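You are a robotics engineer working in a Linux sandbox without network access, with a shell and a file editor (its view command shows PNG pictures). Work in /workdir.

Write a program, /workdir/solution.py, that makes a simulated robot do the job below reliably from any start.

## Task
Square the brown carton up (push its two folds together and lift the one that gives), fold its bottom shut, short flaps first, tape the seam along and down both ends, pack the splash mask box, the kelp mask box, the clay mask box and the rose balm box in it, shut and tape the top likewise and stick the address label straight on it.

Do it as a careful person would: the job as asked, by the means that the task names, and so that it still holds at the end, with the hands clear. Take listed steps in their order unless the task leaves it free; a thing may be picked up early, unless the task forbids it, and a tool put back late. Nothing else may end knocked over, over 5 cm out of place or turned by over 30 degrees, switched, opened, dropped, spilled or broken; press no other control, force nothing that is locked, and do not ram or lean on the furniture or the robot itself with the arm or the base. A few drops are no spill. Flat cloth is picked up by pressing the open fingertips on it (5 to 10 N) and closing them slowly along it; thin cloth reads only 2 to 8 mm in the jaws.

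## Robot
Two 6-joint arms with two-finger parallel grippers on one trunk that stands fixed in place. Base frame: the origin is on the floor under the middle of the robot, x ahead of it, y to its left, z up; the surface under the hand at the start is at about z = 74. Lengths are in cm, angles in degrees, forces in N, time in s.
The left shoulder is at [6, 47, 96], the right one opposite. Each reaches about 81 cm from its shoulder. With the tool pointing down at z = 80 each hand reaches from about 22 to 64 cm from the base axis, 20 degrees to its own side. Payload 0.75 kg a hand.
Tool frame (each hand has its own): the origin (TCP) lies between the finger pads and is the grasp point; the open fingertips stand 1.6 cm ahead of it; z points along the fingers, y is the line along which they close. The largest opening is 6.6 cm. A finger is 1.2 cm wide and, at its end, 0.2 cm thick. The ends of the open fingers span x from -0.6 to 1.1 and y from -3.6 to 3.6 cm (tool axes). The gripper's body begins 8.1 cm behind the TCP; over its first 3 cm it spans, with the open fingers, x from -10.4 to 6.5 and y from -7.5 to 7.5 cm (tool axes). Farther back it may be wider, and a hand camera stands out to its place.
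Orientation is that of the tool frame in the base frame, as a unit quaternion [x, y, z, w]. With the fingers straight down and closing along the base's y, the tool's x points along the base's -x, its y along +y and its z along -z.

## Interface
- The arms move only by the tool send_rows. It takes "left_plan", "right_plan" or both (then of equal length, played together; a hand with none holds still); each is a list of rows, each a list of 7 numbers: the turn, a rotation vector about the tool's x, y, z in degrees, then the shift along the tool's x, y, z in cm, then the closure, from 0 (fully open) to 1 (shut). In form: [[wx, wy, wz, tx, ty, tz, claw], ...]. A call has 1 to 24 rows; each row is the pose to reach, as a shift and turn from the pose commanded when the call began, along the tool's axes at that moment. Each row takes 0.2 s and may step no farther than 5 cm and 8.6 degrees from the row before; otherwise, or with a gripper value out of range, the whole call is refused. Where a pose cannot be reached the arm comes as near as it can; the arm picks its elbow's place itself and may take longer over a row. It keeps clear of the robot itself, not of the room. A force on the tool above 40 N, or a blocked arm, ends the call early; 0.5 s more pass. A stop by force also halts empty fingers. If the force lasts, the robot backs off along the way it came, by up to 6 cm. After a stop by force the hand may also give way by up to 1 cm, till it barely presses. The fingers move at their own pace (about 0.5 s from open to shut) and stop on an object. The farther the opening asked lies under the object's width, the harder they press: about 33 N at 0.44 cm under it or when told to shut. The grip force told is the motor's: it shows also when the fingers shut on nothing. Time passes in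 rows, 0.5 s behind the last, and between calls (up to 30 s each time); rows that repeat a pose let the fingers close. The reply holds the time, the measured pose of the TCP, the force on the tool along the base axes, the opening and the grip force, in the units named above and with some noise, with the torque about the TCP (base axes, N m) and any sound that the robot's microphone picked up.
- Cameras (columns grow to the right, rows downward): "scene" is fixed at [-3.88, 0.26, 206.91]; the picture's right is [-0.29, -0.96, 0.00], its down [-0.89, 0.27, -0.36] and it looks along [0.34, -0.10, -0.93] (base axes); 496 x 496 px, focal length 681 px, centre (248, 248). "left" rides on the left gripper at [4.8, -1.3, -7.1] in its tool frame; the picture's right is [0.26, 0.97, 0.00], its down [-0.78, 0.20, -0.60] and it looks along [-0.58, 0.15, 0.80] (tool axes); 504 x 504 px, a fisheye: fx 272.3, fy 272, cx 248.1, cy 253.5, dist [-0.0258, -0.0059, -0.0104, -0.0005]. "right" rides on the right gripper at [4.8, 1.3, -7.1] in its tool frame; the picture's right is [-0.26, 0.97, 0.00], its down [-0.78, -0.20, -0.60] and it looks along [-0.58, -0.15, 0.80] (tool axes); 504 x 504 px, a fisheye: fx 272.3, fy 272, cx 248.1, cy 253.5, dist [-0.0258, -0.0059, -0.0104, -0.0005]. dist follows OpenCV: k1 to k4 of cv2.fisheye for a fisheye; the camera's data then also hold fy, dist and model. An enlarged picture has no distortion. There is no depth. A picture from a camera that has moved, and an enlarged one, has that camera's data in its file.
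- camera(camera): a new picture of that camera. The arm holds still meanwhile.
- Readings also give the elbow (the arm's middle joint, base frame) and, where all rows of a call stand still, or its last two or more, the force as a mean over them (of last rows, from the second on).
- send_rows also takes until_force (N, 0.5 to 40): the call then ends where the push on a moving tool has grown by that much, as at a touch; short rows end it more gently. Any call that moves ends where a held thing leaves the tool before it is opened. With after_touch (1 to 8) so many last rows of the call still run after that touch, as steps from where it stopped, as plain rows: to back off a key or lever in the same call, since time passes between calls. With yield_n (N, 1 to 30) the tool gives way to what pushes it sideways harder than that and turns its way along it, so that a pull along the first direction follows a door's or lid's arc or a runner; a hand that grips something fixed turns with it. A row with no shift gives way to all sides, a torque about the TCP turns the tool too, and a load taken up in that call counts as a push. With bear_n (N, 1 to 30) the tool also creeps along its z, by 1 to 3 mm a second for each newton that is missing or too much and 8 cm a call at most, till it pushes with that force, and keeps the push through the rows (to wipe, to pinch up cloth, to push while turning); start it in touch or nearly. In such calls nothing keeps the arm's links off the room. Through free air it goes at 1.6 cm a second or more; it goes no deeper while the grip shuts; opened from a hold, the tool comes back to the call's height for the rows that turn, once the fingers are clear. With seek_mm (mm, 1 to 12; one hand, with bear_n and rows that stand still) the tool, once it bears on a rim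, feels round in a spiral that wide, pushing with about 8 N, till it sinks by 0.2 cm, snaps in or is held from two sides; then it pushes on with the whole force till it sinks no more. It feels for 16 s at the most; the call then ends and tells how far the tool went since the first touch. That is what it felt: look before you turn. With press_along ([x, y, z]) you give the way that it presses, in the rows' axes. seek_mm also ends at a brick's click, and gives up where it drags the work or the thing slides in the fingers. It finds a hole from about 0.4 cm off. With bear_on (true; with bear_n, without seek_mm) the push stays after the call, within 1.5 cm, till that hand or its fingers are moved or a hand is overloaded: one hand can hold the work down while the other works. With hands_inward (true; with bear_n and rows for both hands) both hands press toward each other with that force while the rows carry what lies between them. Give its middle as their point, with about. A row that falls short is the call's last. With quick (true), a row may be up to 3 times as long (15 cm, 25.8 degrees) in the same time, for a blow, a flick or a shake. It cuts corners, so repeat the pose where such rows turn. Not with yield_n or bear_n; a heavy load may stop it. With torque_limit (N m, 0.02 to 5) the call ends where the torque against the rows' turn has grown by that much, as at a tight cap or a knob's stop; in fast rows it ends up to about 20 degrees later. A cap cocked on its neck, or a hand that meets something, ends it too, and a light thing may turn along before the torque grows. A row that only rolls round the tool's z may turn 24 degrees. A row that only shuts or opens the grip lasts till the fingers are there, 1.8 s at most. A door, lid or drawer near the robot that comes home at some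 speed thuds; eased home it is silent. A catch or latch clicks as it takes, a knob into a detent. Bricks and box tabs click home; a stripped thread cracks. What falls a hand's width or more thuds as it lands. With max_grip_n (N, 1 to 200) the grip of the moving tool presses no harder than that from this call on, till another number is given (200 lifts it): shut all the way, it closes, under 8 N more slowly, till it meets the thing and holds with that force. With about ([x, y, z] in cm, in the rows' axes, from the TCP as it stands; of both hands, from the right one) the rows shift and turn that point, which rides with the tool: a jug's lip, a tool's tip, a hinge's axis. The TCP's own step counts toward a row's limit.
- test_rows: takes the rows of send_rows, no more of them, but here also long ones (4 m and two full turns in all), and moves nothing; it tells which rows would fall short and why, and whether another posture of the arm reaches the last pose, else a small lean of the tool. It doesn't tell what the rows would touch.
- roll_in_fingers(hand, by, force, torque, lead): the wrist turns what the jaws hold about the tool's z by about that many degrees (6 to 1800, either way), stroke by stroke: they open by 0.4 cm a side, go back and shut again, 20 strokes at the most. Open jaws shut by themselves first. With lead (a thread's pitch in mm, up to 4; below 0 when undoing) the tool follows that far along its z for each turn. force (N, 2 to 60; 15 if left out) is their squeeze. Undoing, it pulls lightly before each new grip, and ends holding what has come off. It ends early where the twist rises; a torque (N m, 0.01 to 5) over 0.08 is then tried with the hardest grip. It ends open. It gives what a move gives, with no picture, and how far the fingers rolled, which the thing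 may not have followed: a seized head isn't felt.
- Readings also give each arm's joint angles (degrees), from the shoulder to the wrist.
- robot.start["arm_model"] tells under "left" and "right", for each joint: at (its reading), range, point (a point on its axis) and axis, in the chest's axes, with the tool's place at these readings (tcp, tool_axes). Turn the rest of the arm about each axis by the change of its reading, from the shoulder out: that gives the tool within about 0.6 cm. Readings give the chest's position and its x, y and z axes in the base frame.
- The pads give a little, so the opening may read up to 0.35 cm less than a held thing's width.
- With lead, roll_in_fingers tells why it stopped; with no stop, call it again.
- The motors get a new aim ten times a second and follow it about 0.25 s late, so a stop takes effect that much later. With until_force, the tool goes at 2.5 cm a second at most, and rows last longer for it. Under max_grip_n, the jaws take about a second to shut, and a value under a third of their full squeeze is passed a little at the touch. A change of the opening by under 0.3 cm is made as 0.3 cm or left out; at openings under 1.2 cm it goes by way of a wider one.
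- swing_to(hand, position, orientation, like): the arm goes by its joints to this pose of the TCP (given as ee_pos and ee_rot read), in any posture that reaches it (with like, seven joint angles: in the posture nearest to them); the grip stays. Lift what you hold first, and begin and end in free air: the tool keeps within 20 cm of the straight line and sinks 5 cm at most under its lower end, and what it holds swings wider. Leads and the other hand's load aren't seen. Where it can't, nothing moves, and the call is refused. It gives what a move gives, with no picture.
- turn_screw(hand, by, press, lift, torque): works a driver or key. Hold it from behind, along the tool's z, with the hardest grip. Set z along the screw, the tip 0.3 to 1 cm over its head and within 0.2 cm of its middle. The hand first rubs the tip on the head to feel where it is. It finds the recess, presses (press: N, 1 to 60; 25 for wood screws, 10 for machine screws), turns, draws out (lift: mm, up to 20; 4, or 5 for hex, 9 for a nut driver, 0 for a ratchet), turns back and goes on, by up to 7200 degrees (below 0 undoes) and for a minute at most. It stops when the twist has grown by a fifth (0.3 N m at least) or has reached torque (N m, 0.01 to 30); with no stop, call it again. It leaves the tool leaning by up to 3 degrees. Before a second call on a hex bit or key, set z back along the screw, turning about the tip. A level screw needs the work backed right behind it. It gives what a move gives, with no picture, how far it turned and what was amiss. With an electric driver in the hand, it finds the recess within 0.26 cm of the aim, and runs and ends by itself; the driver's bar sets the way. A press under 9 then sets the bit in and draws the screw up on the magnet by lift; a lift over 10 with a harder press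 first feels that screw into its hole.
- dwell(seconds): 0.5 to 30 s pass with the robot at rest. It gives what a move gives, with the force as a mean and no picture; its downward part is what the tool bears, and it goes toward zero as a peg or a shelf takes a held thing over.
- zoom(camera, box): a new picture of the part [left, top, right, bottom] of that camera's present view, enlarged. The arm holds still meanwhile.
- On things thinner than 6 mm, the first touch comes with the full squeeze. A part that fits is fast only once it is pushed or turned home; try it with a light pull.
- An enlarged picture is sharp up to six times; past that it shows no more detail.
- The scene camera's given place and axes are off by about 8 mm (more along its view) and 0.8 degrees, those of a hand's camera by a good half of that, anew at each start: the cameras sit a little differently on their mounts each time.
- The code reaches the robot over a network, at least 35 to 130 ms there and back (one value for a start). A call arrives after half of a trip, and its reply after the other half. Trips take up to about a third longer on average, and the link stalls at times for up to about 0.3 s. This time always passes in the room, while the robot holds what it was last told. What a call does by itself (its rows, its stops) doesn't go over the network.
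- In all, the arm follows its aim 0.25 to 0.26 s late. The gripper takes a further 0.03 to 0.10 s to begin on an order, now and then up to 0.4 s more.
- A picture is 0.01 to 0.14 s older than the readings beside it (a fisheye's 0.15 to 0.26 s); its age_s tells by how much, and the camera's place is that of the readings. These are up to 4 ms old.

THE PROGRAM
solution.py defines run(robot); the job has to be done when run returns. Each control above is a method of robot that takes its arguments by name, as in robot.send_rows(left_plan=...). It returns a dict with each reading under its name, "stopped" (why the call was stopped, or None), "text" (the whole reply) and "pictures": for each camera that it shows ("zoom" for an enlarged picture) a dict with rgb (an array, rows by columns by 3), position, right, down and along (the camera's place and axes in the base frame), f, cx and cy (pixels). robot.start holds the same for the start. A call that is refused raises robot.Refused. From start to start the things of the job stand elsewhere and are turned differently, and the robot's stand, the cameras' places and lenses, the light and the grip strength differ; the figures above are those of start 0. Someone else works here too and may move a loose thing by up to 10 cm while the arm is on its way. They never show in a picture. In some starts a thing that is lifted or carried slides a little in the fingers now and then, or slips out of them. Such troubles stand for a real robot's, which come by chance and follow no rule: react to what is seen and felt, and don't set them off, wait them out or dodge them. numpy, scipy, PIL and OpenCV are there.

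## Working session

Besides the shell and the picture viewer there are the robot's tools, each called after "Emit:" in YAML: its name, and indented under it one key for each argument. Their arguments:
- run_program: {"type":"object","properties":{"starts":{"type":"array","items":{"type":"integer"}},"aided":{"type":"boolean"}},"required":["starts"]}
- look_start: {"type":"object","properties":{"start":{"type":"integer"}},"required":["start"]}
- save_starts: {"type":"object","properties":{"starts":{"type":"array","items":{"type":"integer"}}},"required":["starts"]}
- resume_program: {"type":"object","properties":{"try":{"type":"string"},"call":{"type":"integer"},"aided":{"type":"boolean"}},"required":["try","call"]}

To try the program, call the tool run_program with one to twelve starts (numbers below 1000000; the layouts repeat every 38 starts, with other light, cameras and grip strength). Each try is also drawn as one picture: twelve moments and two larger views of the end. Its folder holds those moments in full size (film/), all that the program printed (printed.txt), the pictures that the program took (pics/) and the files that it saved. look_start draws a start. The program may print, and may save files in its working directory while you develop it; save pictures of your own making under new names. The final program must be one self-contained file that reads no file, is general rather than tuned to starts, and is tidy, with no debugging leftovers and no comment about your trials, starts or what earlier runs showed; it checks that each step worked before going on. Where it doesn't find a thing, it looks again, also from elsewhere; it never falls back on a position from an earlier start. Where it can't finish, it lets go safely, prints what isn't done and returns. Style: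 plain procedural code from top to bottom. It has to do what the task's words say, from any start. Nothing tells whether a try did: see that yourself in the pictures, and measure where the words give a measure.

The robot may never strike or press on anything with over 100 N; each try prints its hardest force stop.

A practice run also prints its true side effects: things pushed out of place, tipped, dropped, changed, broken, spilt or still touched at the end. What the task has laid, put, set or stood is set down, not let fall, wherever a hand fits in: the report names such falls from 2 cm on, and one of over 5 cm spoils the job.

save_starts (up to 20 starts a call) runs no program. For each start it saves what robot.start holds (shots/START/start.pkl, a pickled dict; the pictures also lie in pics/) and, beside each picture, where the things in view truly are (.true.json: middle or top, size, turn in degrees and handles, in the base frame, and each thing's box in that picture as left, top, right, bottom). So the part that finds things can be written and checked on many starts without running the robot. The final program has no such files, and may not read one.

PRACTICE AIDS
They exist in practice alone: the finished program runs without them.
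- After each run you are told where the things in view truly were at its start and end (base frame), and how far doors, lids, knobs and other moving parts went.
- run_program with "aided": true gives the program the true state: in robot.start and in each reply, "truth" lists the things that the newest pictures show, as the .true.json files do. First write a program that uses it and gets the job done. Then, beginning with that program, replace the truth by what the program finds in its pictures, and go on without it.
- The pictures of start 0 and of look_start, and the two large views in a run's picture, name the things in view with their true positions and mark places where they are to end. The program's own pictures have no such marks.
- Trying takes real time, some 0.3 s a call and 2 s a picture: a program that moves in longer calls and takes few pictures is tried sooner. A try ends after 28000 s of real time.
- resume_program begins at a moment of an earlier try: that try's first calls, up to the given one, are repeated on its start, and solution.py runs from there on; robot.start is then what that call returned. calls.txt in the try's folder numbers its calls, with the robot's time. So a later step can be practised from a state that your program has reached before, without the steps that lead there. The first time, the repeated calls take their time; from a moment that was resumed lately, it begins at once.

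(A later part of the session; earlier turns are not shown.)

Emit:
run_program:
  starts: [254,255,256,257,258,259,260,261,262,263]

```text
start 254: the program ran to its end; ended at 1874 s after 1096 calls; force stops 0; side effects: none; picture: runs/153_start254/film.png
truly, at the start (base frame, cm): brown carton middle [39.5, -14.1, 74.2], turned -88.0 degrees; splash mask box middle [39.4, 5.3, 76.3], turned -27.0 degrees; brown carton inside top [34.5, -14.3, 81.8], turned -88.0 degrees; kelp mask box middle [58.7, 3.8, 75.8], turned -127.0 degrees; clay mask box middle [31.0, 17.6, 76.3], turned -63.0 degrees; rose balm box middle [40.8, 20.6, 75.6], turned 76.0 degrees; address label middle [55.1, 19.1, 81.5], turned -93.0 degrees; brown carton left wall middle [39.3, -10.6, 74.8], turned to 2.0 degrees (shut 90.0, open 0.0); brown carton left bottom flap middle [30.3, -10.9, 74.8], turned to 0.0 degrees (shut 90.0, open 0.0); brown carton front bottom flap middle [30.1, -14.4, 74.2], turned to 0.0 degrees (shut 90.0, open 0.0); brown carton back wall middle [40.1, -29.0, 75.1], turned to 178.0 degrees (shut 90.0, open 0.0); brown carton left top flap middle [48.3, -10.2, 74.8], turned to 0.0 degrees (shut 90.0, open 0.0); brown carton front top flap middle [48.8, -13.7, 74.2], turned to 0.0 degrees (shut 90.0, open 0.0); brown carton back bottom flap middle [30.7, -29.4, 75.1], turned to 0.0 degrees (shut 90.0, open 0.0); brown carton back top flap middle [49.5, -28.7, 75.1], turned to 0.0 degrees (shut 90.0, open 0.0); red tape gun middle [45.1, -54.1, 76.9], turned 33.0 degrees
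truly, at the end (base frame, cm): brown carton middle [33.9, -15.4, 79.7], turned 145.0 degrees; address label middle [40.3, -6.0, 85.6], turned -125.0 degrees; white clay brush middle [49.5, 46.7, 81.0], turned -90.0 degrees; pink massage stone middle [43.2, 46.8, 78.5], turned -90.0 degrees; kelp oil vial middle [29.7, 49.2, 76.8], turned -90.0 degrees; red tape gun middle [45.3, -53.7, 76.9], turned 34.0 degrees; jade face roller middle [55.1, 46.8, 80.8], turned -90.0 degrees; small pink bowl middle [33.2, 41.7, 75.8], turned -90.0 degrees; bamboo tray middle [42.7, 65.2, 75.5], turned -90.0 degrees; drying stand middle [48.7, 46.7, 75.5], turned -90.0 degrees
truly, parts that move: brown carton left wall turns from 90 (shut) to 0 (open) degrees: 2 at the start, 2 to 135 on the way, 89.8 at the end; brown carton left bottom flap turns from 90 (shut) to 0 (open) degrees: 0 at the start, -0.2 to 151 on the way, 89.7 at the end; brown carton front bottom flap turns from 90 (shut) to 0 (open) degrees: 0 at the start, -35.1 to 90.6 on the way, 90 at the end; brown carton back wall turns from 90 (shut) to 0 (open) degrees: 178 at the start, 45 to 178 on the way, 90.2 at the end; brown carton left top flap turns from 90 (shut) to 0 (open) degrees: 0 at the start, 0 to 135.3 on the way, 89.9 at the end; brown carton front top flap turns from 90 (shut) to 0 (open) degrees: 0 at the start, -66.6 to 90.3 on the way, 90 at the end; brown carton back bottom flap turns from 90 (shut) to 0 (open) degrees: 0 at the start, -57.7 to 90.6 on the way, 90 at the end; brown carton back top flap turns from 90 (shut) to 0 (open) degrees: 0 at the start, -76.6 to 90.3 on the way, 90.2 at the end
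The carton is packed, taped and labelled.

start 255: the program ran to its end; ended at 1055 s after 638 calls; force stops 0; side effects: none; picture: runs/153_start255/film.png
truly, at the start (base frame, cm): splash mask box middle [39.2, 10.4, 76.3], turned -11.0 degrees; brown carton inside top [42.6, -5.7, 81.8], turned -107.0 degrees; kelp mask box middle [63.8, 8.7, 75.8], turned -75.0 degrees; clay mask box middle [46.5, 29.5, 76.3], turned -1.0 degrees; rose balm box middle [52.9, 15.7, 75.6], turned -172.0 degrees; address label middle [63.0, 23.0, 81.5], turned -93.0 degrees; brown carton front bottom flap middle [38.4, -4.3, 74.2], turned to 0.0 degrees (shut 90.0, open 0.0); brown carton left bottom flap middle [39.8, -1.1, 74.8], turned to 0.0 degrees (shut 90.0, open 0.0); brown carton back bottom flap middle [33.9, -18.7, 75.1], turned to 0.0 degrees (shut 90.0, open 0.0); brown carton right bottom flap middle [33.2, -22.1, 74.4], turned to -0.0 degrees (shut 90.0, open 0.0); brown carton left wall middle [48.4, -3.8, 74.8], turned to 2.0 degrees (shut 90.0, open 0.0); brown carton back wall middle [42.9, -21.5, 75.1], turned to 178.0 degrees (shut 90.0, open 0.0); brown carton right wall middle [41.8, -24.8, 74.4], turned to 2.0 degrees (shut 90.0, open 0.0); brown carton left top flap middle [57.0, -6.5, 74.8], turned to 0.0 degrees (shut 90.0, open 0.0); brown carton front top flap middle [56.3, -9.9, 74.2], turned to 0.0 degrees (shut 90.0, open 0.0); brown carton back top flap middle [51.8, -24.2, 75.1], turned to 0.0 degrees (shut 90.0, open 0.0)
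truly, at the end (base frame, cm): brown carton middle [47.3, -7.1, 74.2], turned -107.0 degrees; splash mask box middle [39.2, 10.4, 76.3], turned -11.0 degrees; brown carton inside top [42.6, -5.7, 81.8], turned -107.0 degrees; kelp mask box middle [63.8, 8.7, 75.8], turned -75.0 degrees; clay mask box middle [46.5, 29.5, 76.3], turned -1.0 degrees; address label middle [63.0, 23.0, 81.5], turned -93.0 degrees; kelp oil vial middle [34.7, 54.2, 76.8], turned -90.0 degrees; pink massage stone middle [48.2, 51.8, 78.5], turned -90.0 degrees; white clay brush middle [54.5, 51.7, 81.0], turned -90.0 degrees; small pink bowl middle [38.2, 46.7, 75.8], turned -90.0 degrees; jade face roller middle [60.1, 51.8, 80.8], turned -90.0 degrees; drying stand middle [53.7, 51.7, 75.5], turned -90.0 degrees; bamboo tray middle [47.7, 70.2, 75.5], turned -90.0 degrees; red tape gun middle [60.8, -51.7, 76.9], turned 17.0 degrees
truly, parts that move: brown carton front bottom flap turns from 90 (shut) to 0 (open) degrees: 0 at the start, 0 to 0 on the way, 0 at the end; brown carton left bottom flap turns from 90 (shut) to 0 (open) degrees: 0 at the start, 0 to 0 on the way, 0 at the end; brown carton back bottom flap turns from 90 (shut) to 0 (open) degrees: 0 at the start, 0 to 0 on the way, 0 at the end; brown carton right bottom flap turns from 90 (shut) to 0 (open) degrees: -0 at the start, -0 to -0 on the way, -0 at the end; brown carton left wall turns from 90 (shut) to 0 (open) degrees: 2 at the start, 2 to 2 on the way, 2 at the end; brown carton back wall turns from 90 (shut) to 0 (open) degrees: 178 at the start, 178 to 178 on the way, 178 at the end; brown carton right wall turns from 90 (shut) to 0 (open) degrees: 2 at the start, 2 to 2 on the way, 2 at the end; brown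 carton left top flap turns from 90 (shut) to 0 (open) degrees: 0 at the start, 0 to 0 on the way, 0 at the end
Trouble: the cameras show too little to measure the arms by.
Trouble: the cameras show too little to measure the arms by.
Trouble: the cameras show too little to measure the arms by.
Trouble: the cameras show too little to measure the arms by.
Not done: find the things, plan the room, square the carton up, fold its bottom shut, tape the bottom, turn the carton over, pack the boxes, fold the top shut, tape the top, stick the label on.

start 256: the program ran to its end; ended at 1865 s after 1086 calls; force stops 0; side effects: none; picture: runs/153_start256/film.png
truly, at the start (base frame, cm): brown carton middle [43.8, -16.1, 74.2], turned -103.0 degrees; splash mask box middle [38.8, 26.4, 76.3], turned 170.0 degrees; brown carton inside top [39.0, -15.0, 81.8], turned -103.0 degrees; kelp mask box middle [56.6, 6.5, 75.8], turned -168.0 degrees; clay mask box middle [41.1, 13.8, 76.3], turned 165.0 degrees; rose balm box middle [41.3, 2.9, 75.6], turned -127.0 degrees; address label middle [53.1, 20.0, 81.5], turned -91.0 degrees; brown carton left bottom flap middle [35.8, -10.7, 74.8], turned to 0.0 degrees (shut 90.0, open 0.0); brown carton front bottom flap middle [34.7, -14.0, 74.2], turned to 0.0 degrees (shut 90.0, open 0.0); brown carton left wall middle [44.6, -12.7, 74.8], turned to 2.0 degrees (shut 90.0, open 0.0); brown carton back bottom flap middle [31.3, -28.7, 75.1], turned to 0.0 degrees (shut 90.0, open 0.0); brown carton back wall middle [40.5, -30.7, 75.1], turned to 178.0 degrees (shut 90.0, open 0.0); brown carton left top flap middle [53.4, -14.7, 74.8], turned to 0.0 degrees (shut 90.0, open 0.0); brown carton front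 top flap middle [53.0, -18.2, 74.2], turned to 0.0 degrees (shut 90.0, open 0.0); label feeder middle [55.7, 19.9, 77.7], turned -91.0 degrees; brown carton back top flap middle [49.6, -32.8, 75.1], turned to 0.0 degrees (shut 90.0, open 0.0)
truly, at the end (base frame, cm): brown carton middle [34.8, -15.8, 79.7], turned 146.0 degrees; brown carton inside top [39.1, -9.4, 74.8], turned 146.0 degrees; address label middle [41.0, -6.2, 85.5], turned -124.0 degrees; kelp oil vial middle [34.7, 49.2, 76.8], turned -90.0 degrees; pink massage stone middle [48.2, 46.8, 78.5], turned -90.0 degrees; white clay brush middle [54.5, 46.7, 81.0], turned -90.0 degrees; small pink bowl middle [38.2, 41.7, 75.8], turned -90.0 degrees; bamboo tray middle [47.7, 65.2, 75.5], turned -90.0 degrees; jade face roller middle [60.1, 46.8, 80.8], turned -90.0 degrees; drying stand middle [53.7, 46.7, 75.5], turned -90.0 degrees; red tape gun middle [55.9, -50.3, 76.9], turned 13.0 degrees
truly, parts that move: brown carton left bottom flap turns from 90 (shut) to 0 (open) degrees: 0 at the start, 0 to 145.5 on the way, 89.7 at the end; brown carton front bottom flap turns from 90 (shut) to 0 (open) degrees: 0 at the start, -30.2 to 90.4 on the way, 90 at the end; brown carton left wall turns from 90 (shut) to 0 (open) degrees: 2 at the start, 2 to 135 on the way, 89.8 at the end; brown carton back bottom flap turns from 90 (shut) to 0 (open) degrees: 0 at the start, -62.4 to 90.4 on the way, 90 at the end; brown carton back wall turns from 90 (shut) to 0 (open) degrees: 178 at the start, 45 to 178 on the way, 90.2 at the end; brown carton left top flap turns from 90 (shut) to 0 (open) degrees: 0 at the start, 0 to 135.3 on the way, 90 at the end; brown carton front top flap turns from 90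 (shut) to 0 (open) degrees: 0 at the start, -69.1 to 90.3 on the way, 89.9 at the end; brown carton back top flap turns from 90 (shut) to 0 (open) degrees: 0 at the start, -77 to 90.3 on the way, 90.3 at the end
The carton is packed, taped and labelled.

start 257: the program ran to its end; ended at 2380 s after 1321 calls; force stops 0; side effects: none; picture: runs/153_start257/film.png
truly, at the start (base frame, cm): brown carton middle [38.5, -29.9, 74.2], turned -69.0 degrees; splash mask box middle [37.1, -10.2, 76.3], turned -17.0 degrees; brown carton inside top [33.8, -31.7, 81.8], turned -69.0 degrees; kelp mask box middle [68.8, -21.6, 75.8], turned 58.0 degrees; clay mask box middle [38.2, 0.5, 76.3], turned 113.0 degrees; rose balm box middle [50.6, 5.5, 75.6], turned 125.0 degrees; address label middle [61.1, 3.8, 81.5], turned -103.0 degrees; brown carton back wall middle [43.9, -43.8, 75.1], turned to 178.0 degrees (shut 90.0, open 0.0); brown carton back bottom flap middle [35.2, -47.2, 75.1], turned to 0.0 degrees (shut 90.0, open 0.0); brown carton back top flap middle [52.7, -40.4, 75.1], turned to 0.0 degrees (shut 90.0, open 0.0); brown carton front bottom flap middle [29.7, -33.3, 74.2], turned to 0.0 degrees (shut 90.0, open 0.0); brown carton left wall middle [37.2, -26.6, 74.8], turned to 2.0 degrees (shut 90.0, open 0.0); brown carton left bottom flap middle [28.8, -29.9, 74.8], turned to 0.0 degrees (shut 90.0, open 0.0); brown carton front top flap middle [47.2, -26.4, 74.2], turned to 0.0 degrees (shut 90.0, open 0.0); brown carton left top flap middle [45.5, -23.3, 74.8], turned to 0.0 degrees (shut 90.0, open 0.0); small pink bowl middle [38.2, 26.7, 75.8], turned -90.0 degrees
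truly, at the end (base frame, cm): brown carton middle [36.0, -23.4, 79.7], turned 151.0 degrees; brown carton inside top [39.7, -16.7, 74.8], turned 151.0 degrees; address label middle [41.2, -13.9, 85.5], turned -119.0 degrees; bamboo tray middle [47.7, 50.2, 75.5], turned -90.0 degrees; pink massage stone middle [48.2, 31.8, 78.5], turned -90.0 degrees; white clay brush middle [54.5, 31.7, 81.0], turned -90.0 degrees; red tape gun middle [56.1, -68.7, 76.9], turned 11.0 degrees; brown carton front top flap middle [37.8, -20.0, 85.3], turned to 90.0 degrees (shut 90.0, open 0.0); small pink bowl middle [38.2, 26.7, 75.8], turned -90.0 degrees
truly, parts that move: brown carton back wall turns from 90 (shut) to 0 (open) degrees: 178 at the start, 45 to 178 on the way, 90.2 at the end; brown carton back bottom flap turns from 90 (shut) to 0 (open) degrees: 0 at the start, -58 to 90.3 on the way, 90 at the end; brown carton back top flap turns from 90 (shut) to 0 (open) degrees: 0 at the start, -77.6 to 90.3 on the way, 90.2 at the end; brown carton front bottom flap turns from 90 (shut) to 0 (open) degrees: 0 at the start, -27 to 90.3 on the way, 90 at the end; brown carton left wall turns from 90 (shut) to 0 (open) degrees: 2 at the start, 2 to 135 on the way, 89.8 at the end; brown carton left bottom flap turns from 90 (shut) to 0 (open) degrees: 0 at the start, -0.5 to 140.3 on the way, 89.7 at the end; brown carton front top flap turns from 90 (shut) to 0 (open) degrees: 0 at the start, -66.1 to 90.3 on the way, 90 at the end; brown carton left top flap turns from 90 (shut) to 0 (open) degrees: 0 at the start, 0 to 135.3 on the way, 89.9 at the end
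Trouble: the gun slipped out of the fingers.
The carton is packed, taped and labelled.

start 258: the program ran to its end; ended at 1815 s after 1124 calls; force stops 0; side effects: none; picture: runs/153_start258/film.png
truly, at the start (base frame, cm): brown carton middle [34.8, -17.3, 74.2], turned -91.0 degrees; splash mask box middle [34.3, 2.7, 76.3], turned 146.0 degrees; brown carton inside top [29.9, -17.3, 81.8], turned -91.0 degrees; kelp mask box middle [61.4, -6.2, 75.8], turned 21.0 degrees; clay mask box middle [48.8, 0.6, 76.3], turned -8.0 degrees; rose balm box middle [38.4, 15.8, 75.6], turned 167.0 degrees; address label middle [55.7, 13.4, 81.5], turned -102.0 degrees; brown carton back wall middle [34.6, -32.3, 75.1], turned to 178.0 degrees (shut 90.0, open 0.0); brown carton left wall middle [34.9, -13.8, 74.8], turned to 2.0 degrees (shut 90.0, open 0.0); brown carton back bottom flap middle [25.2, -32.2, 75.1], turned to 0.0 degrees (shut 90.0, open 0.0); brown carton front bottom flap middle [25.4, -17.2, 74.2], turned to 0.0 degrees (shut 90.0, open 0.0); brown carton back top flap middle [44.0, -32.4, 75.1], turned to 0.0 degrees (shut 90.0, open 0.0); brown carton left bottom flap middle [25.9, -13.7, 74.8], turned to 0.0 degrees (shut 90.0, open 0.0); brown carton front top flap middle [44.2, -17.5, 74.2], turned to 0.0 degrees (shut 90.0, open 0.0); brown carton left top flap middle [43.9, -13.9, 74.8], turned to 0.0 degrees (shut 90.0, open 0.0); label feeder middle [58.2, 12.9, 77.7], turned -102.0 degrees
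truly, at the end (base frame, cm): brown carton middle [34.3, -15.1, 79.7], turned 146.0 degrees; address label middle [40.5, -5.5, 85.6], turned -123.0 degrees; small pink bowl middle [33.2, 36.7, 75.8], turned -90.0 degrees; red tape gun middle [51.4, -63.5, 76.9], turned 14.0 degrees
truly, parts that move: brown carton back wall turns from 90 (shut) to 0 (open) degrees: 178 at the start, 45 to 178 on the way, 90.1 at the end; brown carton left wall turns from 90 (shut) to 0 (open) degrees: 2 at the start, 2 to 135 on the way, 89.9 at the end; brown carton back bottom flap turns from 90 (shut) to 0 (open) degrees: 0 at the start, -61.8 to 90.5 on the way, 90 at the end; brown carton front bottom flap turns from 90 (shut) to 0 (open) degrees: 0 at the start, -38.9 to 90.5 on the way, 90 at the end; brown carton back top flap turns from 90 (shut) to 0 (open) degrees: 0 at the start, -78 to 90.3 on the way, 90.3 at the end; brown carton left bottom flap turns from 90 (shut) to 0 (open) degrees: 0 at the start, -1.5 to 151.5 on the way, 89.7 at the end; brown carton front top flap turns from 90 (shut) to 0 (open) degrees: 0 at the start, -68.6 to 90.3 on the way, 89.3 at the end; brown carton left top flap turns from 90 (shut) to 0 (open) degrees: 0 at the start, 0 to 135.3 on the way, 90 at the end
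The carton is packed, taped and labelled.

start 259: the program ran to its end; ended at 1749 s after 1065 calls; force stops 0; side effects: none; picture: runs/153_start259/film.png
truly, at the start (base frame, cm): brown carton middle [41.7, -9.8, 74.2], turned -85.0 degrees; splash mask box middle [36.8, 8.0, 76.3], turned 172.0 degrees; brown carton inside top [36.7, -10.2, 81.8], turned -85.0 degrees; kelp mask box middle [55.1, 10.5, 75.8], turned -154.0 degrees; clay mask box middle [34.4, 17.0, 76.3], turned 6.0 degrees; rose balm box middle [30.6, 27.4, 75.6], turned 119.0 degrees; address label middle [52.3, 26.0, 81.5], turned -81.0 degrees; brown carton left bottom flap middle [32.4, -7.1, 74.8], turned to 0.0 degrees (shut 90.0, open 0.0); brown carton front bottom flap middle [32.3, -10.6, 74.2], turned to 0.0 degrees (shut 90.0, open 0.0); brown carton left wall middle [41.4, -6.3, 74.8], turned to 2.0 degrees (shut 90.0, open 0.0); brown carton back bottom flap middle [33.6, -25.5, 75.1], turned to 0.0 degrees (shut 90.0, open 0.0); brown carton left top flap middle [50.3, -5.5, 74.8], turned to 0.0 degrees (shut 90.0, open 0.0); brown carton back wall middle [43.0, -24.7, 75.1], turned to 178.0 degrees (shut 90.0, open 0.0); brown carton front top flap middle [51.0, -9.0, 74.2], turned to 0.0 degrees (shut 90.0, open 0.0); brown carton back top flap middle [52.3, -23.9, 75.1], turned to 0.0 degrees (shut 90.0, open 0.0); label feeder middle [54.9, 26.4, 77.7], turned -81.0 degrees
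truly, at the end (base frame, cm): brown carton middle [35.7, -17.0, 79.7], turned 147.0 degrees; brown carton inside top [39.9, -10.5, 74.8], turned 147.0 degrees; address label middle [41.5, -7.7, 85.5], turned -124.0 degrees; small pink bowl middle [33.2, 46.7, 75.8], turned -90.0 degrees; red tape gun middle [43.8, -43.7, 76.9], turned 23.0 degrees
truly, parts that move: brown carton left bottom flap turns from 90 (shut) to 0 (open) degrees: 0 at the start, -1.4 to 149.8 on the way, 89.7 at the end; brown carton front bottom flap turns from 90 (shut) to 0 (open) degrees: 0 at the start, -39.4 to 90.4 on the way, 90 at the end; brown carton left wall turns from 90 (shut) to 0 (open) degrees: 2 at the start, 2 to 135 on the way, 89.8 at the end; brown carton back bottom flap turns from 90 (shut) to 0 (open) degrees: 0 at the start, -54.5 to 90.4 on the way, 90 at the end; brown carton left top flap turns from 90 (shut) to 0 (open) degrees: 0 at the start, 0 to 135.3 on the way, 90 at the end; brown carton back wall turns from 90 (shut) to 0 (open) degrees: 178 at the start, 45 to 178 on the way, 90.2 at the end; brown carton front top flap turns from 90 (shut) to 0 (open) degrees: 0 at the start, -67 to 90.3 on the way, 90.1 at the end; brown carton back top flap turns from 90 (shut) to 0 (open) degrees: 0 at the start, -79.2 to 90.3 on the way, 90.3 at the end
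The carton is packed, taped and labelled.

start 260: the program ran to its end; ended at 1730 s after 1036 calls; force stops 0; side effects: none; picture: runs/153_start260/film.png
truly, at the start (base frame, cm): brown carton middle [41.7, -12.3, 74.2], turned -76.0 degrees; splash mask box middle [42.2, 14.4, 76.3], turned -87.0 degrees; brown carton inside top [36.9, -13.5, 81.8], turned -76.0 degrees; kelp mask box middle [53.9, 9.1, 75.8], turned 7.0 degrees; clay mask box middle [42.2, 28.1, 76.3], turned 89.0 degrees; rose balm box middle [30.6, 18.2, 75.6], turned -123.0 degrees; address label middle [54.9, 24.1, 81.5], turned -68.0 degrees; brown carton left bottom flap middle [32.1, -11.1, 74.8], turned to 0.0 degrees (shut 90.0, open 0.0); brown carton front bottom flap middle [32.6, -14.6, 74.2], turned to 0.0 degrees (shut 90.0, open 0.0); brown carton left wall middle [40.8, -8.9, 74.8], turned to 2.0 degrees (shut 90.0, open 0.0); brown carton back bottom flap middle [36.2, -29.1, 75.1], turned to 0.0 degrees (shut 90.0, open 0.0); brown carton back wall middle [45.3, -26.9, 75.1], turned to 178.0 degrees (shut 90.0, open 0.0); brown carton left top flap middle [49.6, -6.7, 74.8], turned to 0.0 degrees (shut 90.0, open 0.0); brown carton front top flap middle [50.8, -10.1, 74.2], turned to 0.0 degrees (shut 90.0, open 0.0); brown carton back top flap middle [54.4, -24.6, 75.1], turned to 0.0 degrees (shut 90.0, open 0.0); label feeder middle [57.3, 25.0, 77.7], turned -68.0 degrees
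truly, at the end (base frame, cm): brown carton middle [34.5, -15.1, 79.7], turned 148.0 degrees; address label middle [40.2, -5.7, 85.6], turned -122.0 degrees; small pink bowl middle [33.2, 46.7, 75.8], turned -90.0 degrees; jade face roller middle [55.1, 51.8, 80.8], turned -90.0 degrees; drying stand middle [48.7, 51.7, 75.5], turned -90.0 degrees; red tape gun middle [52.2, -50.3, 76.9], turned -14.0 degrees
truly, parts that move: brown carton left bottom flap turns from 90 (shut) to 0 (open) degrees: 0 at the start, -1.5 to 149 on the way, 89.7 at the end; brown carton front bottom flap turns from 90 (shut) to 0 (open) degrees: 0 at the start, -39.2 to 90.6 on the way, 90 at the end; brown carton left wall turns from 90 (shut) to 0 (open) degrees: 2 at the start, 2 to 135 on the way, 89.9 at the end; brown carton back bottom flap turns from 90 (shut) to 0 (open) degrees: 0 at the start, -61 to 90.7 on the way, 90 at the end; brown carton back wall turns from 90 (shut) to 0 (open) degrees: 178 at the start, 45 to 178 on the way, 90.1 at the end; brown carton left top flap turns from 90 (shut) to 0 (open) degrees: 0 at the start, 0 to 135.3 on the way, 90 at the end; brown carton front top flap turns from 90 (shut) to 0 (open) degrees: 0 at the start, -68.6 to 90.5 on the way, 90.2 at the end; brown carton back top flap turns from 90 (shut) to 0 (open) degrees: 0 at the start, -78.8 to 90.5 on the way, 90.3 at the end
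The carton is packed, taped and labelled.

start 261: the program ran to its end; ended at 1759 s after 992 calls; force stops 0; side effects: none; picture: runs/153_start261/film.png
truly, at the start (base frame, cm): brown carton middle [44.0, -7.3, 74.2], turned -86.0 degrees; splash mask box middle [50.3, 15.5, 76.3], turned -161.0 degrees; brown carton inside top [39.1, -7.7, 81.8], turned -86.0 degrees; kelp mask box middle [64.4, 13.4, 75.8], turned -83.0 degrees; clay mask box middle [41.5, 32.4, 76.3], turned 180.0 degrees; rose balm box middle [33.0, 33.5, 75.6], turned -70.0 degrees; address label middle [57.1, 31.6, 81.5], turned -95.0 degrees; brown carton left bottom flap middle [34.8, -4.5, 74.8], turned to 0.0 degrees (shut 90.0, open 0.0); brown carton front bottom flap middle [34.7, -8.0, 74.2], turned to 0.0 degrees (shut 90.0, open 0.0); brown carton left wall middle [43.8, -3.8, 74.8], turned to 2.0 degrees (shut 90.0, open 0.0); brown carton back bottom flap middle [35.9, -23.0, 75.1], turned to 0.0 degrees (shut 90.0, open 0.0); brown carton back wall middle [45.2, -22.3, 75.1], turned to 178.0 degrees (shut 90.0, open 0.0); brown carton left top flap middle [52.7, -3.1, 74.8], turned to 0.0 degrees (shut 90.0, open 0.0); brown carton front top flap middle [53.4, -6.6, 74.2], turned to 0.0 degrees (shut 90.0, open 0.0); brown carton back top flap middle [54.6, -21.5, 75.1], turned to 0.0 degrees (shut 90.0, open 0.0); label feeder middle [59.7, 31.4, 77.7], turned -95.0 degrees
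truly, at the end (base frame, cm): brown carton middle [33.7, -15.6, 79.7], turned 147.0 degrees; address label middle [39.1, -6.3, 85.5], turned -123.0 degrees; kelp oil vial middle [34.7, 59.2, 76.8], turned -90.0 degrees; pink massage stone middle [48.2, 56.8, 78.5], turned -90.0 degrees; small pink bowl middle [38.2, 51.7, 75.8], turned -90.0 degrees; white clay brush middle [54.5, 56.7, 81.0], turned -90.0 degrees; jade face roller middle [60.1, 56.8, 80.8], turned -90.0 degrees; drying stand middle [53.7, 56.7, 75.5], turned -90.0 degrees; red tape gun middle [49.7, -41.6, 76.9], turned 10.0 degrees; bamboo tray middle [47.7, 75.2, 75.5], turned -90.0 degrees
truly, parts that move: brown carton left bottom flap turns from 90 (shut) to 0 (open) degrees: 0 at the start, 0 to 146.6 on the way, 89.7 at the end; brown carton front bottom flap turns from 90 (shut) to 0 (open) degrees: 0 at the start, -59.4 to 90.4 on the way, 90 at the end; brown carton left wall turns from 90 (shut) to 0 (open) degrees: 2 at the start, 2 to 135 on the way, 89.8 at the end; brown carton back bottom flap turns from 90 (shut) to 0 (open) degrees: 0 at the start, -28 to 90.4 on the way, 90 at the end; brown carton back wall turns from 90 (shut) to 0 (open) degrees: 178 at the start, 45 to 178 on the way, 90.2 at the end; brown carton left top flap turns from 90 (shut) to 0 (open) degrees: 0 at the start, 0 to 135.3 on the way, 90 at the end; brown carton front top flap turns from 90 (shut) to 0 (open) degrees: 0 at the start, -69.6 to 90.3 on the way, 89.8 at the end; brown carton back top flap turns from 90 (shut) to 0 (open) degrees: 0 at the start, -77.8 to 90.3 on the way, 90.3 at the end
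The carton is packed, taped and labelled.

start 262: the program ran to its end; ended at 2194 s after 1276 calls; force stops 0; side effects: none; picture: runs/153_start262/film.png
truly, at the start (base frame, cm): splash mask box middle [34.9, -2.0, 76.3], turned 11.0 degrees; brown carton inside top [43.2, -20.0, 81.8], turned -107.0 degrees; kelp mask box middle [50.4, -0.1, 75.8], turned 28.0 degrees; clay mask box middle [36.8, 9.8, 76.3], turned 12.0 degrees; rose balm box middle [37.1, 19.0, 75.6], turned -151.0 degrees; address label middle [50.9, 15.3, 81.5], turned -93.0 degrees; label feeder middle [53.5, 15.1, 77.7], turned -93.0 degrees; brown carton back wall middle [43.5, -35.7, 75.1], turned to 178.0 degrees (shut 90.0, open 0.0); brown carton back bottom flap middle [34.5, -33.0, 75.1], turned to 0.0 degrees (shut 90.0, open 0.0); brown carton left bottom flap middle [40.4, -15.4, 74.8], turned to 0.0 degrees (shut 90.0, open 0.0); brown carton front bottom flap middle [39.0, -18.7, 74.2], turned to 0.0 degrees (shut 90.0, open 0.0); brown carton left wall middle [49.0, -18.1, 74.8], turned to 2.0 degrees (shut 90.0, open 0.0); brown carton back top flap middle [52.5, -38.5, 75.1], turned to 0.0 degrees (shut 90.0, open 0.0); brown carton front top flap middle [56.9, -24.2, 74.2], turned to 0.0 degrees (shut 90.0, open 0.0); brown carton left top flap middle [57.6, -20.7, 74.8], turned to 0.0 degrees (shut 90.0, open 0.0); small pink bowl middle [33.2, 36.7, 75.8], turned -90.0 degrees
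truly, at the end (base frame, cm): brown carton middle [33.5, -14.7, 79.7], turned 147.0 degrees; address label middle [39.3, -5.0, 85.6], turned -123.0 degrees; white clay brush middle [49.5, 41.7, 81.0], turned -90.0 degrees; pink massage stone middle [43.2, 41.8, 78.5], turned -90.0 degrees; bamboo tray middle [42.7, 60.2, 75.5], turned -90.0 degrees; red tape gun middle [49.7, -61.9, 76.9], turned 19.0 degrees; jade face roller middle [55.1, 41.8, 80.8], turned -90.0 degrees; small pink bowl middle [33.2, 36.7, 75.8], turned -90.0 degrees; drying stand middle [48.7, 41.7, 75.5], turned -90.0 degrees
truly, parts that move: brown carton back wall turns from 90 (shut) to 0 (open) degrees: 178 at the start, 45 to 178 on the way, 90.2 at the end; brown carton back bottom flap turns from 90 (shut) to 0 (open) degrees: 0 at the start, -37.6 to 90.4 on the way, 90 at the end; brown carton left bottom flap turns from 90 (shut) to 0 (open) degrees: 0 at the start, 0 to 150.2 on the way, 89.7 at the end; brown carton front bottom flap turns from 90 (shut) to 0 (open) degrees: 0 at the start, -56 to 90.4 on the way, 90 at the end; brown carton left wall turns from 90 (shut) to 0 (open) degrees: 2 at the start, 2 to 135 on the way, 89.8 at the end; brown carton back top flap turns from 90 (shut) to 0 (open) degrees: 0 at the start, -78.4 to 90.3 on the way, 90.2 at the end; brown carton front top flap turns from 90 (shut) to 0 (open) degrees: 0 at the start, -76.4 to 90.3 on the way, 89.4 at the end; brown carton left top flap turns from 90 (shut) to 0 (open) degrees: 0 at the start, 0 to 135.3 on the way, 89.9 at the end
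Trouble: the tape broke on its way.
Trouble: the gun slipped out of the fingers.
The carton is packed, taped and labelled.

start 263: the program ran to its end; ended at 1783 s after 1085 calls; force stops 0; side effects: none; picture: runs/153_start263/film.png
truly, at the start (base frame, cm): brown carton middle [43.2, -21.4, 74.2], turned -85.0 degrees; splash mask box middle [37.9, 4.5, 76.3], turned 163.0 degrees; brown carton inside top [38.2, -21.8, 81.8], turned -85.0 degrees; kelp mask box middle [55.5, -3.2, 75.8], turned -8.0 degrees; clay mask box middle [44.7, 18.1, 76.3], turned -7.0 degrees; rose balm box middle [34.4, 16.7, 75.6], turned 132.0 degrees; address label middle [56.5, 12.3, 81.5], turned -83.0 degrees; label feeder middle [59.1, 12.6, 77.7], turned -83.0 degrees; brown carton left bottom flap middle [33.9, -18.7, 74.8], turned to 0.0 degrees (shut 90.0, open 0.0); brown carton front bottom flap middle [33.8, -22.2, 74.2], turned to 0.0 degrees (shut 90.0, open 0.0); brown carton left wall middle [42.9, -17.9, 74.8], turned to 2.0 degrees (shut 90.0, open 0.0); brown carton left top flap middle [51.8, -17.1, 74.8], turned to 0.0 degrees (shut 90.0, open 0.0); brown carton back bottom flap middle [35.1, -37.1, 75.1], turned to 0.0 degrees (shut 90.0, open 0.0); small pink bowl middle [33.2, 36.7, 75.8], turned -90.0 degrees; brown carton front top flap middle [52.5, -20.5, 74.2], turned to 0.0 degrees (shut 90.0, open 0.0); brown carton back wall middle [44.5, -36.3, 75.1], turned to 178.0 degrees (shut 90.0, open 0.0)
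truly, at the end (base frame, cm): brown carton middle [37.9, -23.8, 79.7], turned 152.0 degrees; brown carton inside top [41.5, -17.0, 74.8], turned 152.0 degrees; address label middle [43.1, -13.8, 85.5], turned -119.0 degrees; white clay brush middle [49.5, 41.7, 81.0], turned -90.0 degrees; kelp oil vial middle [29.7, 44.2, 76.8], turned -90.0 degrees; pink massage stone middle [43.2, 41.8, 78.5], turned -90.0 degrees; bamboo tray middle [42.7, 60.2, 75.5], turned -90.0 degrees; red tape gun middle [47.3, -63.0, 76.9], turned 1.0 degrees; jade face roller middle [55.1, 41.8, 80.8], turned -90.0 degrees; small pink bowl middle [33.2, 36.7, 75.8], turned -90.0 degrees; drying stand middle [48.7, 41.7, 75.5], turned -90.0 degrees; brown carton front top flap middle [39.7, -20.4, 85.3], turned to 90.0 degrees (shut 90.0, open 0.0)
truly, parts that move: brown carton left bottom flap turns from 90 (shut) to 0 (open) degrees: 0 at the start, 0 to 149.2 on the way, 89.7 at the end; brown carton front bottom flap turns from 90 (shut) to 0 (open) degrees: 0 at the start, -35.6 to 90.4 on the way, 90 at the end; brown carton left wall turns from 90 (shut) to 0 (open) degrees: 2 at the start, 2 to 135 on the way, 90 at the end; brown carton left top flap turns from 90 (shut) to 0 (open) degrees: 0 at the start, 0 to 135.3 on the way, 89.9 at the end; brown carton back bottom flap turns from 90 (shut) to 0 (open) degrees: 0 at the start, -61.5 to 90.4 on the way, 90 at the end; brown carton front top flap turns from 90 (shut) to 0 (open) degrees: 0 at the start, -69.5 to 90.4 on the way, 90 at the end; brown carton back wall turns from 90 (shut) to 0 (open) degrees: 178 at the start, 45 to 178 on the way, 90 at the end; brown carton back top flap turns from 90 (shut) to 0 (open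) degrees: 0 at the start, -74.9 to 90.4 on the way, 90.2 at the end
The carton is packed, taped and labelled.
```

```bash
cd /workdir; python3 dev/sheet.py t 153_start254 153_start256 153_start257 153_start258 153_start259; cp view/a.png view/b.png; python3 dev/sheet.py t 153_start260 153_start261 153_start262 153_start263; sed -n 150,299p src/b_vision.py
```

```text
153_start254 [648, 1108] 1157
153_start256 [636, 1097] 1146
153_start257 [832, 1303] 1387
153_start258 [673, 1138] 1185
153_start259 [601, 1074] 1125
153_start260 [1044] 1094
153_start261 [529, 1000] 1049
153_start262 [642, 1122] 1339
153_start263 [602, 1066] 1145

def in_sight(view, points, pixels):
    inside = ((pixels > 3) & (pixels < vec(*view.rgb.shape[1::-1]) - 3)).all(-1)
    cell = np.clip(pixels // 4, 0, vec(*view.depth.shape[::-1]) - 1).astype(int)
    return inside & (view.depth[cell[..., 1], cell[..., 0]] > np.linalg.norm(points - view.origin, axis=-1))


def looking(hand, eye, target, up=Z):
    """The tool's pose that puts the hand's camera at `eye`, facing `target`."""
    s = SIDE[hand]
    axes = tool(target - eye, -up) @ tool(vec(-0.58, 0.15 * s, 0.8), vec(-0.78, 0.2 * s, -0.6)).T
    return eye - axes @ vec(4.8, -1.3 * s, -7.1), axes


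# ---------------------------------------------------------------- calibration

AWAY = vec(-20, -20, 105, 0, 85, 0)
SURVEY = [(47, -24, 138, -47, 45, -13), (76, 40, 51, -28, 94, 30), (70, 26, 56, -11, 69, 107),
          (62, 52, 34, -53, 93, -35), (68, 39, 51, -62, 72, -134), (30, 10, 80, 0, 75, -40),
          (4, 32, 68, 49, 110, -24), (7, 35, 50, 54, 106, 28), (6, 16, 91, 73, 72, 56),
          (-3, -15, 144, 79, 65, -26), (13, -31, 144, 56, 53, -12), (8, -12, 100, 0, 100, 8)]


def features(view):
    mask = cv2.resize((view.depth > 900).astype(np.uint8), view.rgb.shape[1::-1])
    finder = cv2.SIFT_create(1500, contrastThreshold=0.015, enable_precise_upscale=True)
    spots, looks = finder.detectAndCompute(cv2.cvtColor(view.rgb, cv2.COLOR_RGB2GRAY), mask)
    if len(spots) < 2:
        return np.zeros((2, 2)), np.zeros((2, 128), np.float32)
    return np.array([spot.pt for spot in spots]) + 0.5, np.sqrt(looks / looks.sum(1, keepdims=True))


def link_features(views, found, tolerance, ratio):
    """Chains like features whose rays meet: the view, the landmark and the ray of each sighting."""
    rays = [rays_of(view, spots) for view, (spots, _) in zip(views, found)]
    first = np.cumsum([0] + [len(r) for r in rays])
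    links = []
    for a in range(len(views)):
        for b in range(a):
            likeness = found[a][1] @ found[b][1].T
            i, j = np.arange(len(likeness)), likeness.argmax(1)
            best, mutual = likeness[i, j], likeness.argmax(0)[j] == i
            likeness[i, j] = -1
            keep = mutual & (1 - best < ratio ** 2 * (1 - likeness.max(1)))
            i, j = i[keep], j[keep]
            u, v, base = rays[a][i], rays[b][j], views[b].origin - views[a].origin
            uv = (u * v).sum(1)
            s = (u @ base - uv * (v @ base)) / np.maximum(1 - uv ** 2, 1e-6)
            t = s * uv - v @ base
            gap = np.linalg.norm(u * s[:, None] - v * t[:, None] - base, axis=1)
            keep = (s > 5) & (t > 5) & (gap < np.radians(tolerance) * (s + t))
            if keep.sum() >= 4:
                links.append([i[keep] + first[a], j[keep] + first[b]])
    if not links:
        raise Failed('the cameras show too little to measure the arms by')
    links = np.hstack(links)
    mark = connected_components(coo_matrix((np.ones(links.shape[1]), links), (first[-1],) * 2), False)[1]
    owner = np.repeat(np.arange(len(views)), np.diff(first))
    count, distinct = np.bincount(mark), np.bincount(np.unique(mark * 100 + owner) // 100)
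    keep = (count[mark] >= 3) & (distinct[mark] >= 0.8 * count[mark])
    owner = owner[keep]
    own_rays = np.einsum('ni,nij->nj', np.vstack(rays)[keep], np.array([v.axes for v in views])[owner])
    return owner, np.unique(mark[keep], return_inverse=True)[1], own_rays


def totals(index, values, shape):
    out = np.zeros(shape + values.shape[1:])
    np.add.at(out, index, values)
    return out


def split_errors(x):
    return {'left': x[:6], 'right': x[6:12]}, {'left': x[12:18], 'right': x[18:24], 'scene': x[24:]}


def adjust(views, owner, mark, own_rays, x, tolerances):
    """Bundle adjustment of the landmarks, the joints' zero errors and the cameras' mounts."""
    spread = np.r_[[0.8, 0.6, 0.5, 2, 2, 2] * 2, ([0.4] * 3 + [0.25] * 3) * 2, [0.7] * 6]

    def cameras(errors):
        zero, mount = split_errors(errors)
        poses = [place_camera(view, zero.get(view.camera), mount[view.camera]) for view in views]
        return np.array([pose[0] for pose in poses]), np.array([pose[1] for pose in poses])

    origins, axes = cameras(x)
    effect = np.column_stack([
        np.hstack([o - origins, rotvec(a @ axes.swapaxes(1, 2))]).ravel() / 0.01
        for o, a in map(cameras, x + 0.01 * np.eye(len(x)))])
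    n, m, points = mark.max() + 1, len(views), None
    for tolerance in np.radians(tolerances):
        origins, axes = cameras(x)
        start, ray = origins[owner], np.einsum('nij,nj->ni', axes[owner], own_rays)
        if points is None:
            across = np.eye(3) - ray[:, :, None] * ray[:, None]
            points = np.linalg.solve(totals(mark, across, (n,)) + 1e-7 * np.eye(3),
                                     totals(mark, across @ start[..., None], (n,)))[..., 0]
        distance = np.linalg.norm(points[mark] - start, axis=1)[:, None]
        toward = (points[mark] - start) / distance
        miss = (toward - ray)[..., None]
        weight = 1 / (tolerance ** 2 + (miss ** 2).sum(1, keepdims=True))
        by_point = (np.eye(3) - toward[:, :, None] * toward[:, None]) / distance[..., None]
        by_view = np.concatenate([-by_point, np.radians(np.cross(np.eye(3), ray[:, None]))], 2)
        point_t, view_t = by_point.swapaxes(1, 2) * weight, by_view.swapaxes(1, 2) * weight
        own = totals(mark, point_t @ by_point, (n,))
        own = np.linalg.inv(own + 1e-4 * np.eye(3) * (1 + np.trace(own, axis1=1, axis2=2))[:, None, None])
        pull = totals(mark, point_t @ miss, (n,))
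        shared = totals((owner, mark), view_t @ by_point, (m, n))
        passed, shared = (a.swapaxes(1, 2).reshape(6 * m, -1) for a in (shared @ own, shared))
        normal = block_diag(*totals(owner, view_t @ by_view, (m,))) - passed @ shared.T
        slope = totals(owner, view_t @ miss, (m,)).ravel() - passed @ pull.ravel()
        change = -np.linalg.solve(effect.T @ normal @ effect + np.diag(spread ** -2),
                                  effect.T @ slope + x / spread ** 2)
        x = x + change
        points = points - (own @ (pull + (shared.T @ effect @ change).reshape(n, 3, 1)))[..., 0]
    return x, points, np.linalg.norm(miss[..., 0], axis=1) < np.radians(0.25)


def solve_errors(views):
    found = [features(view) for view in views]
    x = np.zeros(30)
    for links, tolerances in (((6, 0.75), np.geomspace(3, 0.12, 12)), ((0.3, 0.88), np.geomspace(0.3, 0.1, 8))):
        owner, mark, own_rays = link_features(views, found, *links)
        x, points, fits = adjust(views, owner, mark, own_rays, x, tolerances)
        S.zero, S.mount = split_errors(x)
        for view in views:
            prepare(view)
    S.landmarks = points[np.bincount(mark, fits) >= 4]
    return np.bincount(owner, fits, len(views))


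def calibrate():
    """Looks at the table from many postures and works out the errors of the arms and cameras."""
    swing({hand: [AWAY] for hand in HANDS})
    S.scene = picture('scene')
    views = [S.scene, overview(vec(55, 0, TABLE), 28)]
    for nudge in (0, 5):
        for hand in HANDS:
            for q in SURVEY:
                swing({hand: [vec(*q) + nudge * vec(0, -1, 0, 1, 0, 1)]})
                dwell(0.5)
                views.append(picture(hand))
            swing({hand: [AWAY]})
        good = solve_errors(views) >= 25
        for hand in HANDS:
            forget(hand)
        seen = [view.camera for view, ok in zip(views, good) if ok]
        if 'scene' in seen and min(seen.count(hand) for hand in HANDS) >= 7:
            return views
    raise Failed('the cameras show too little to measure the arms by')
```

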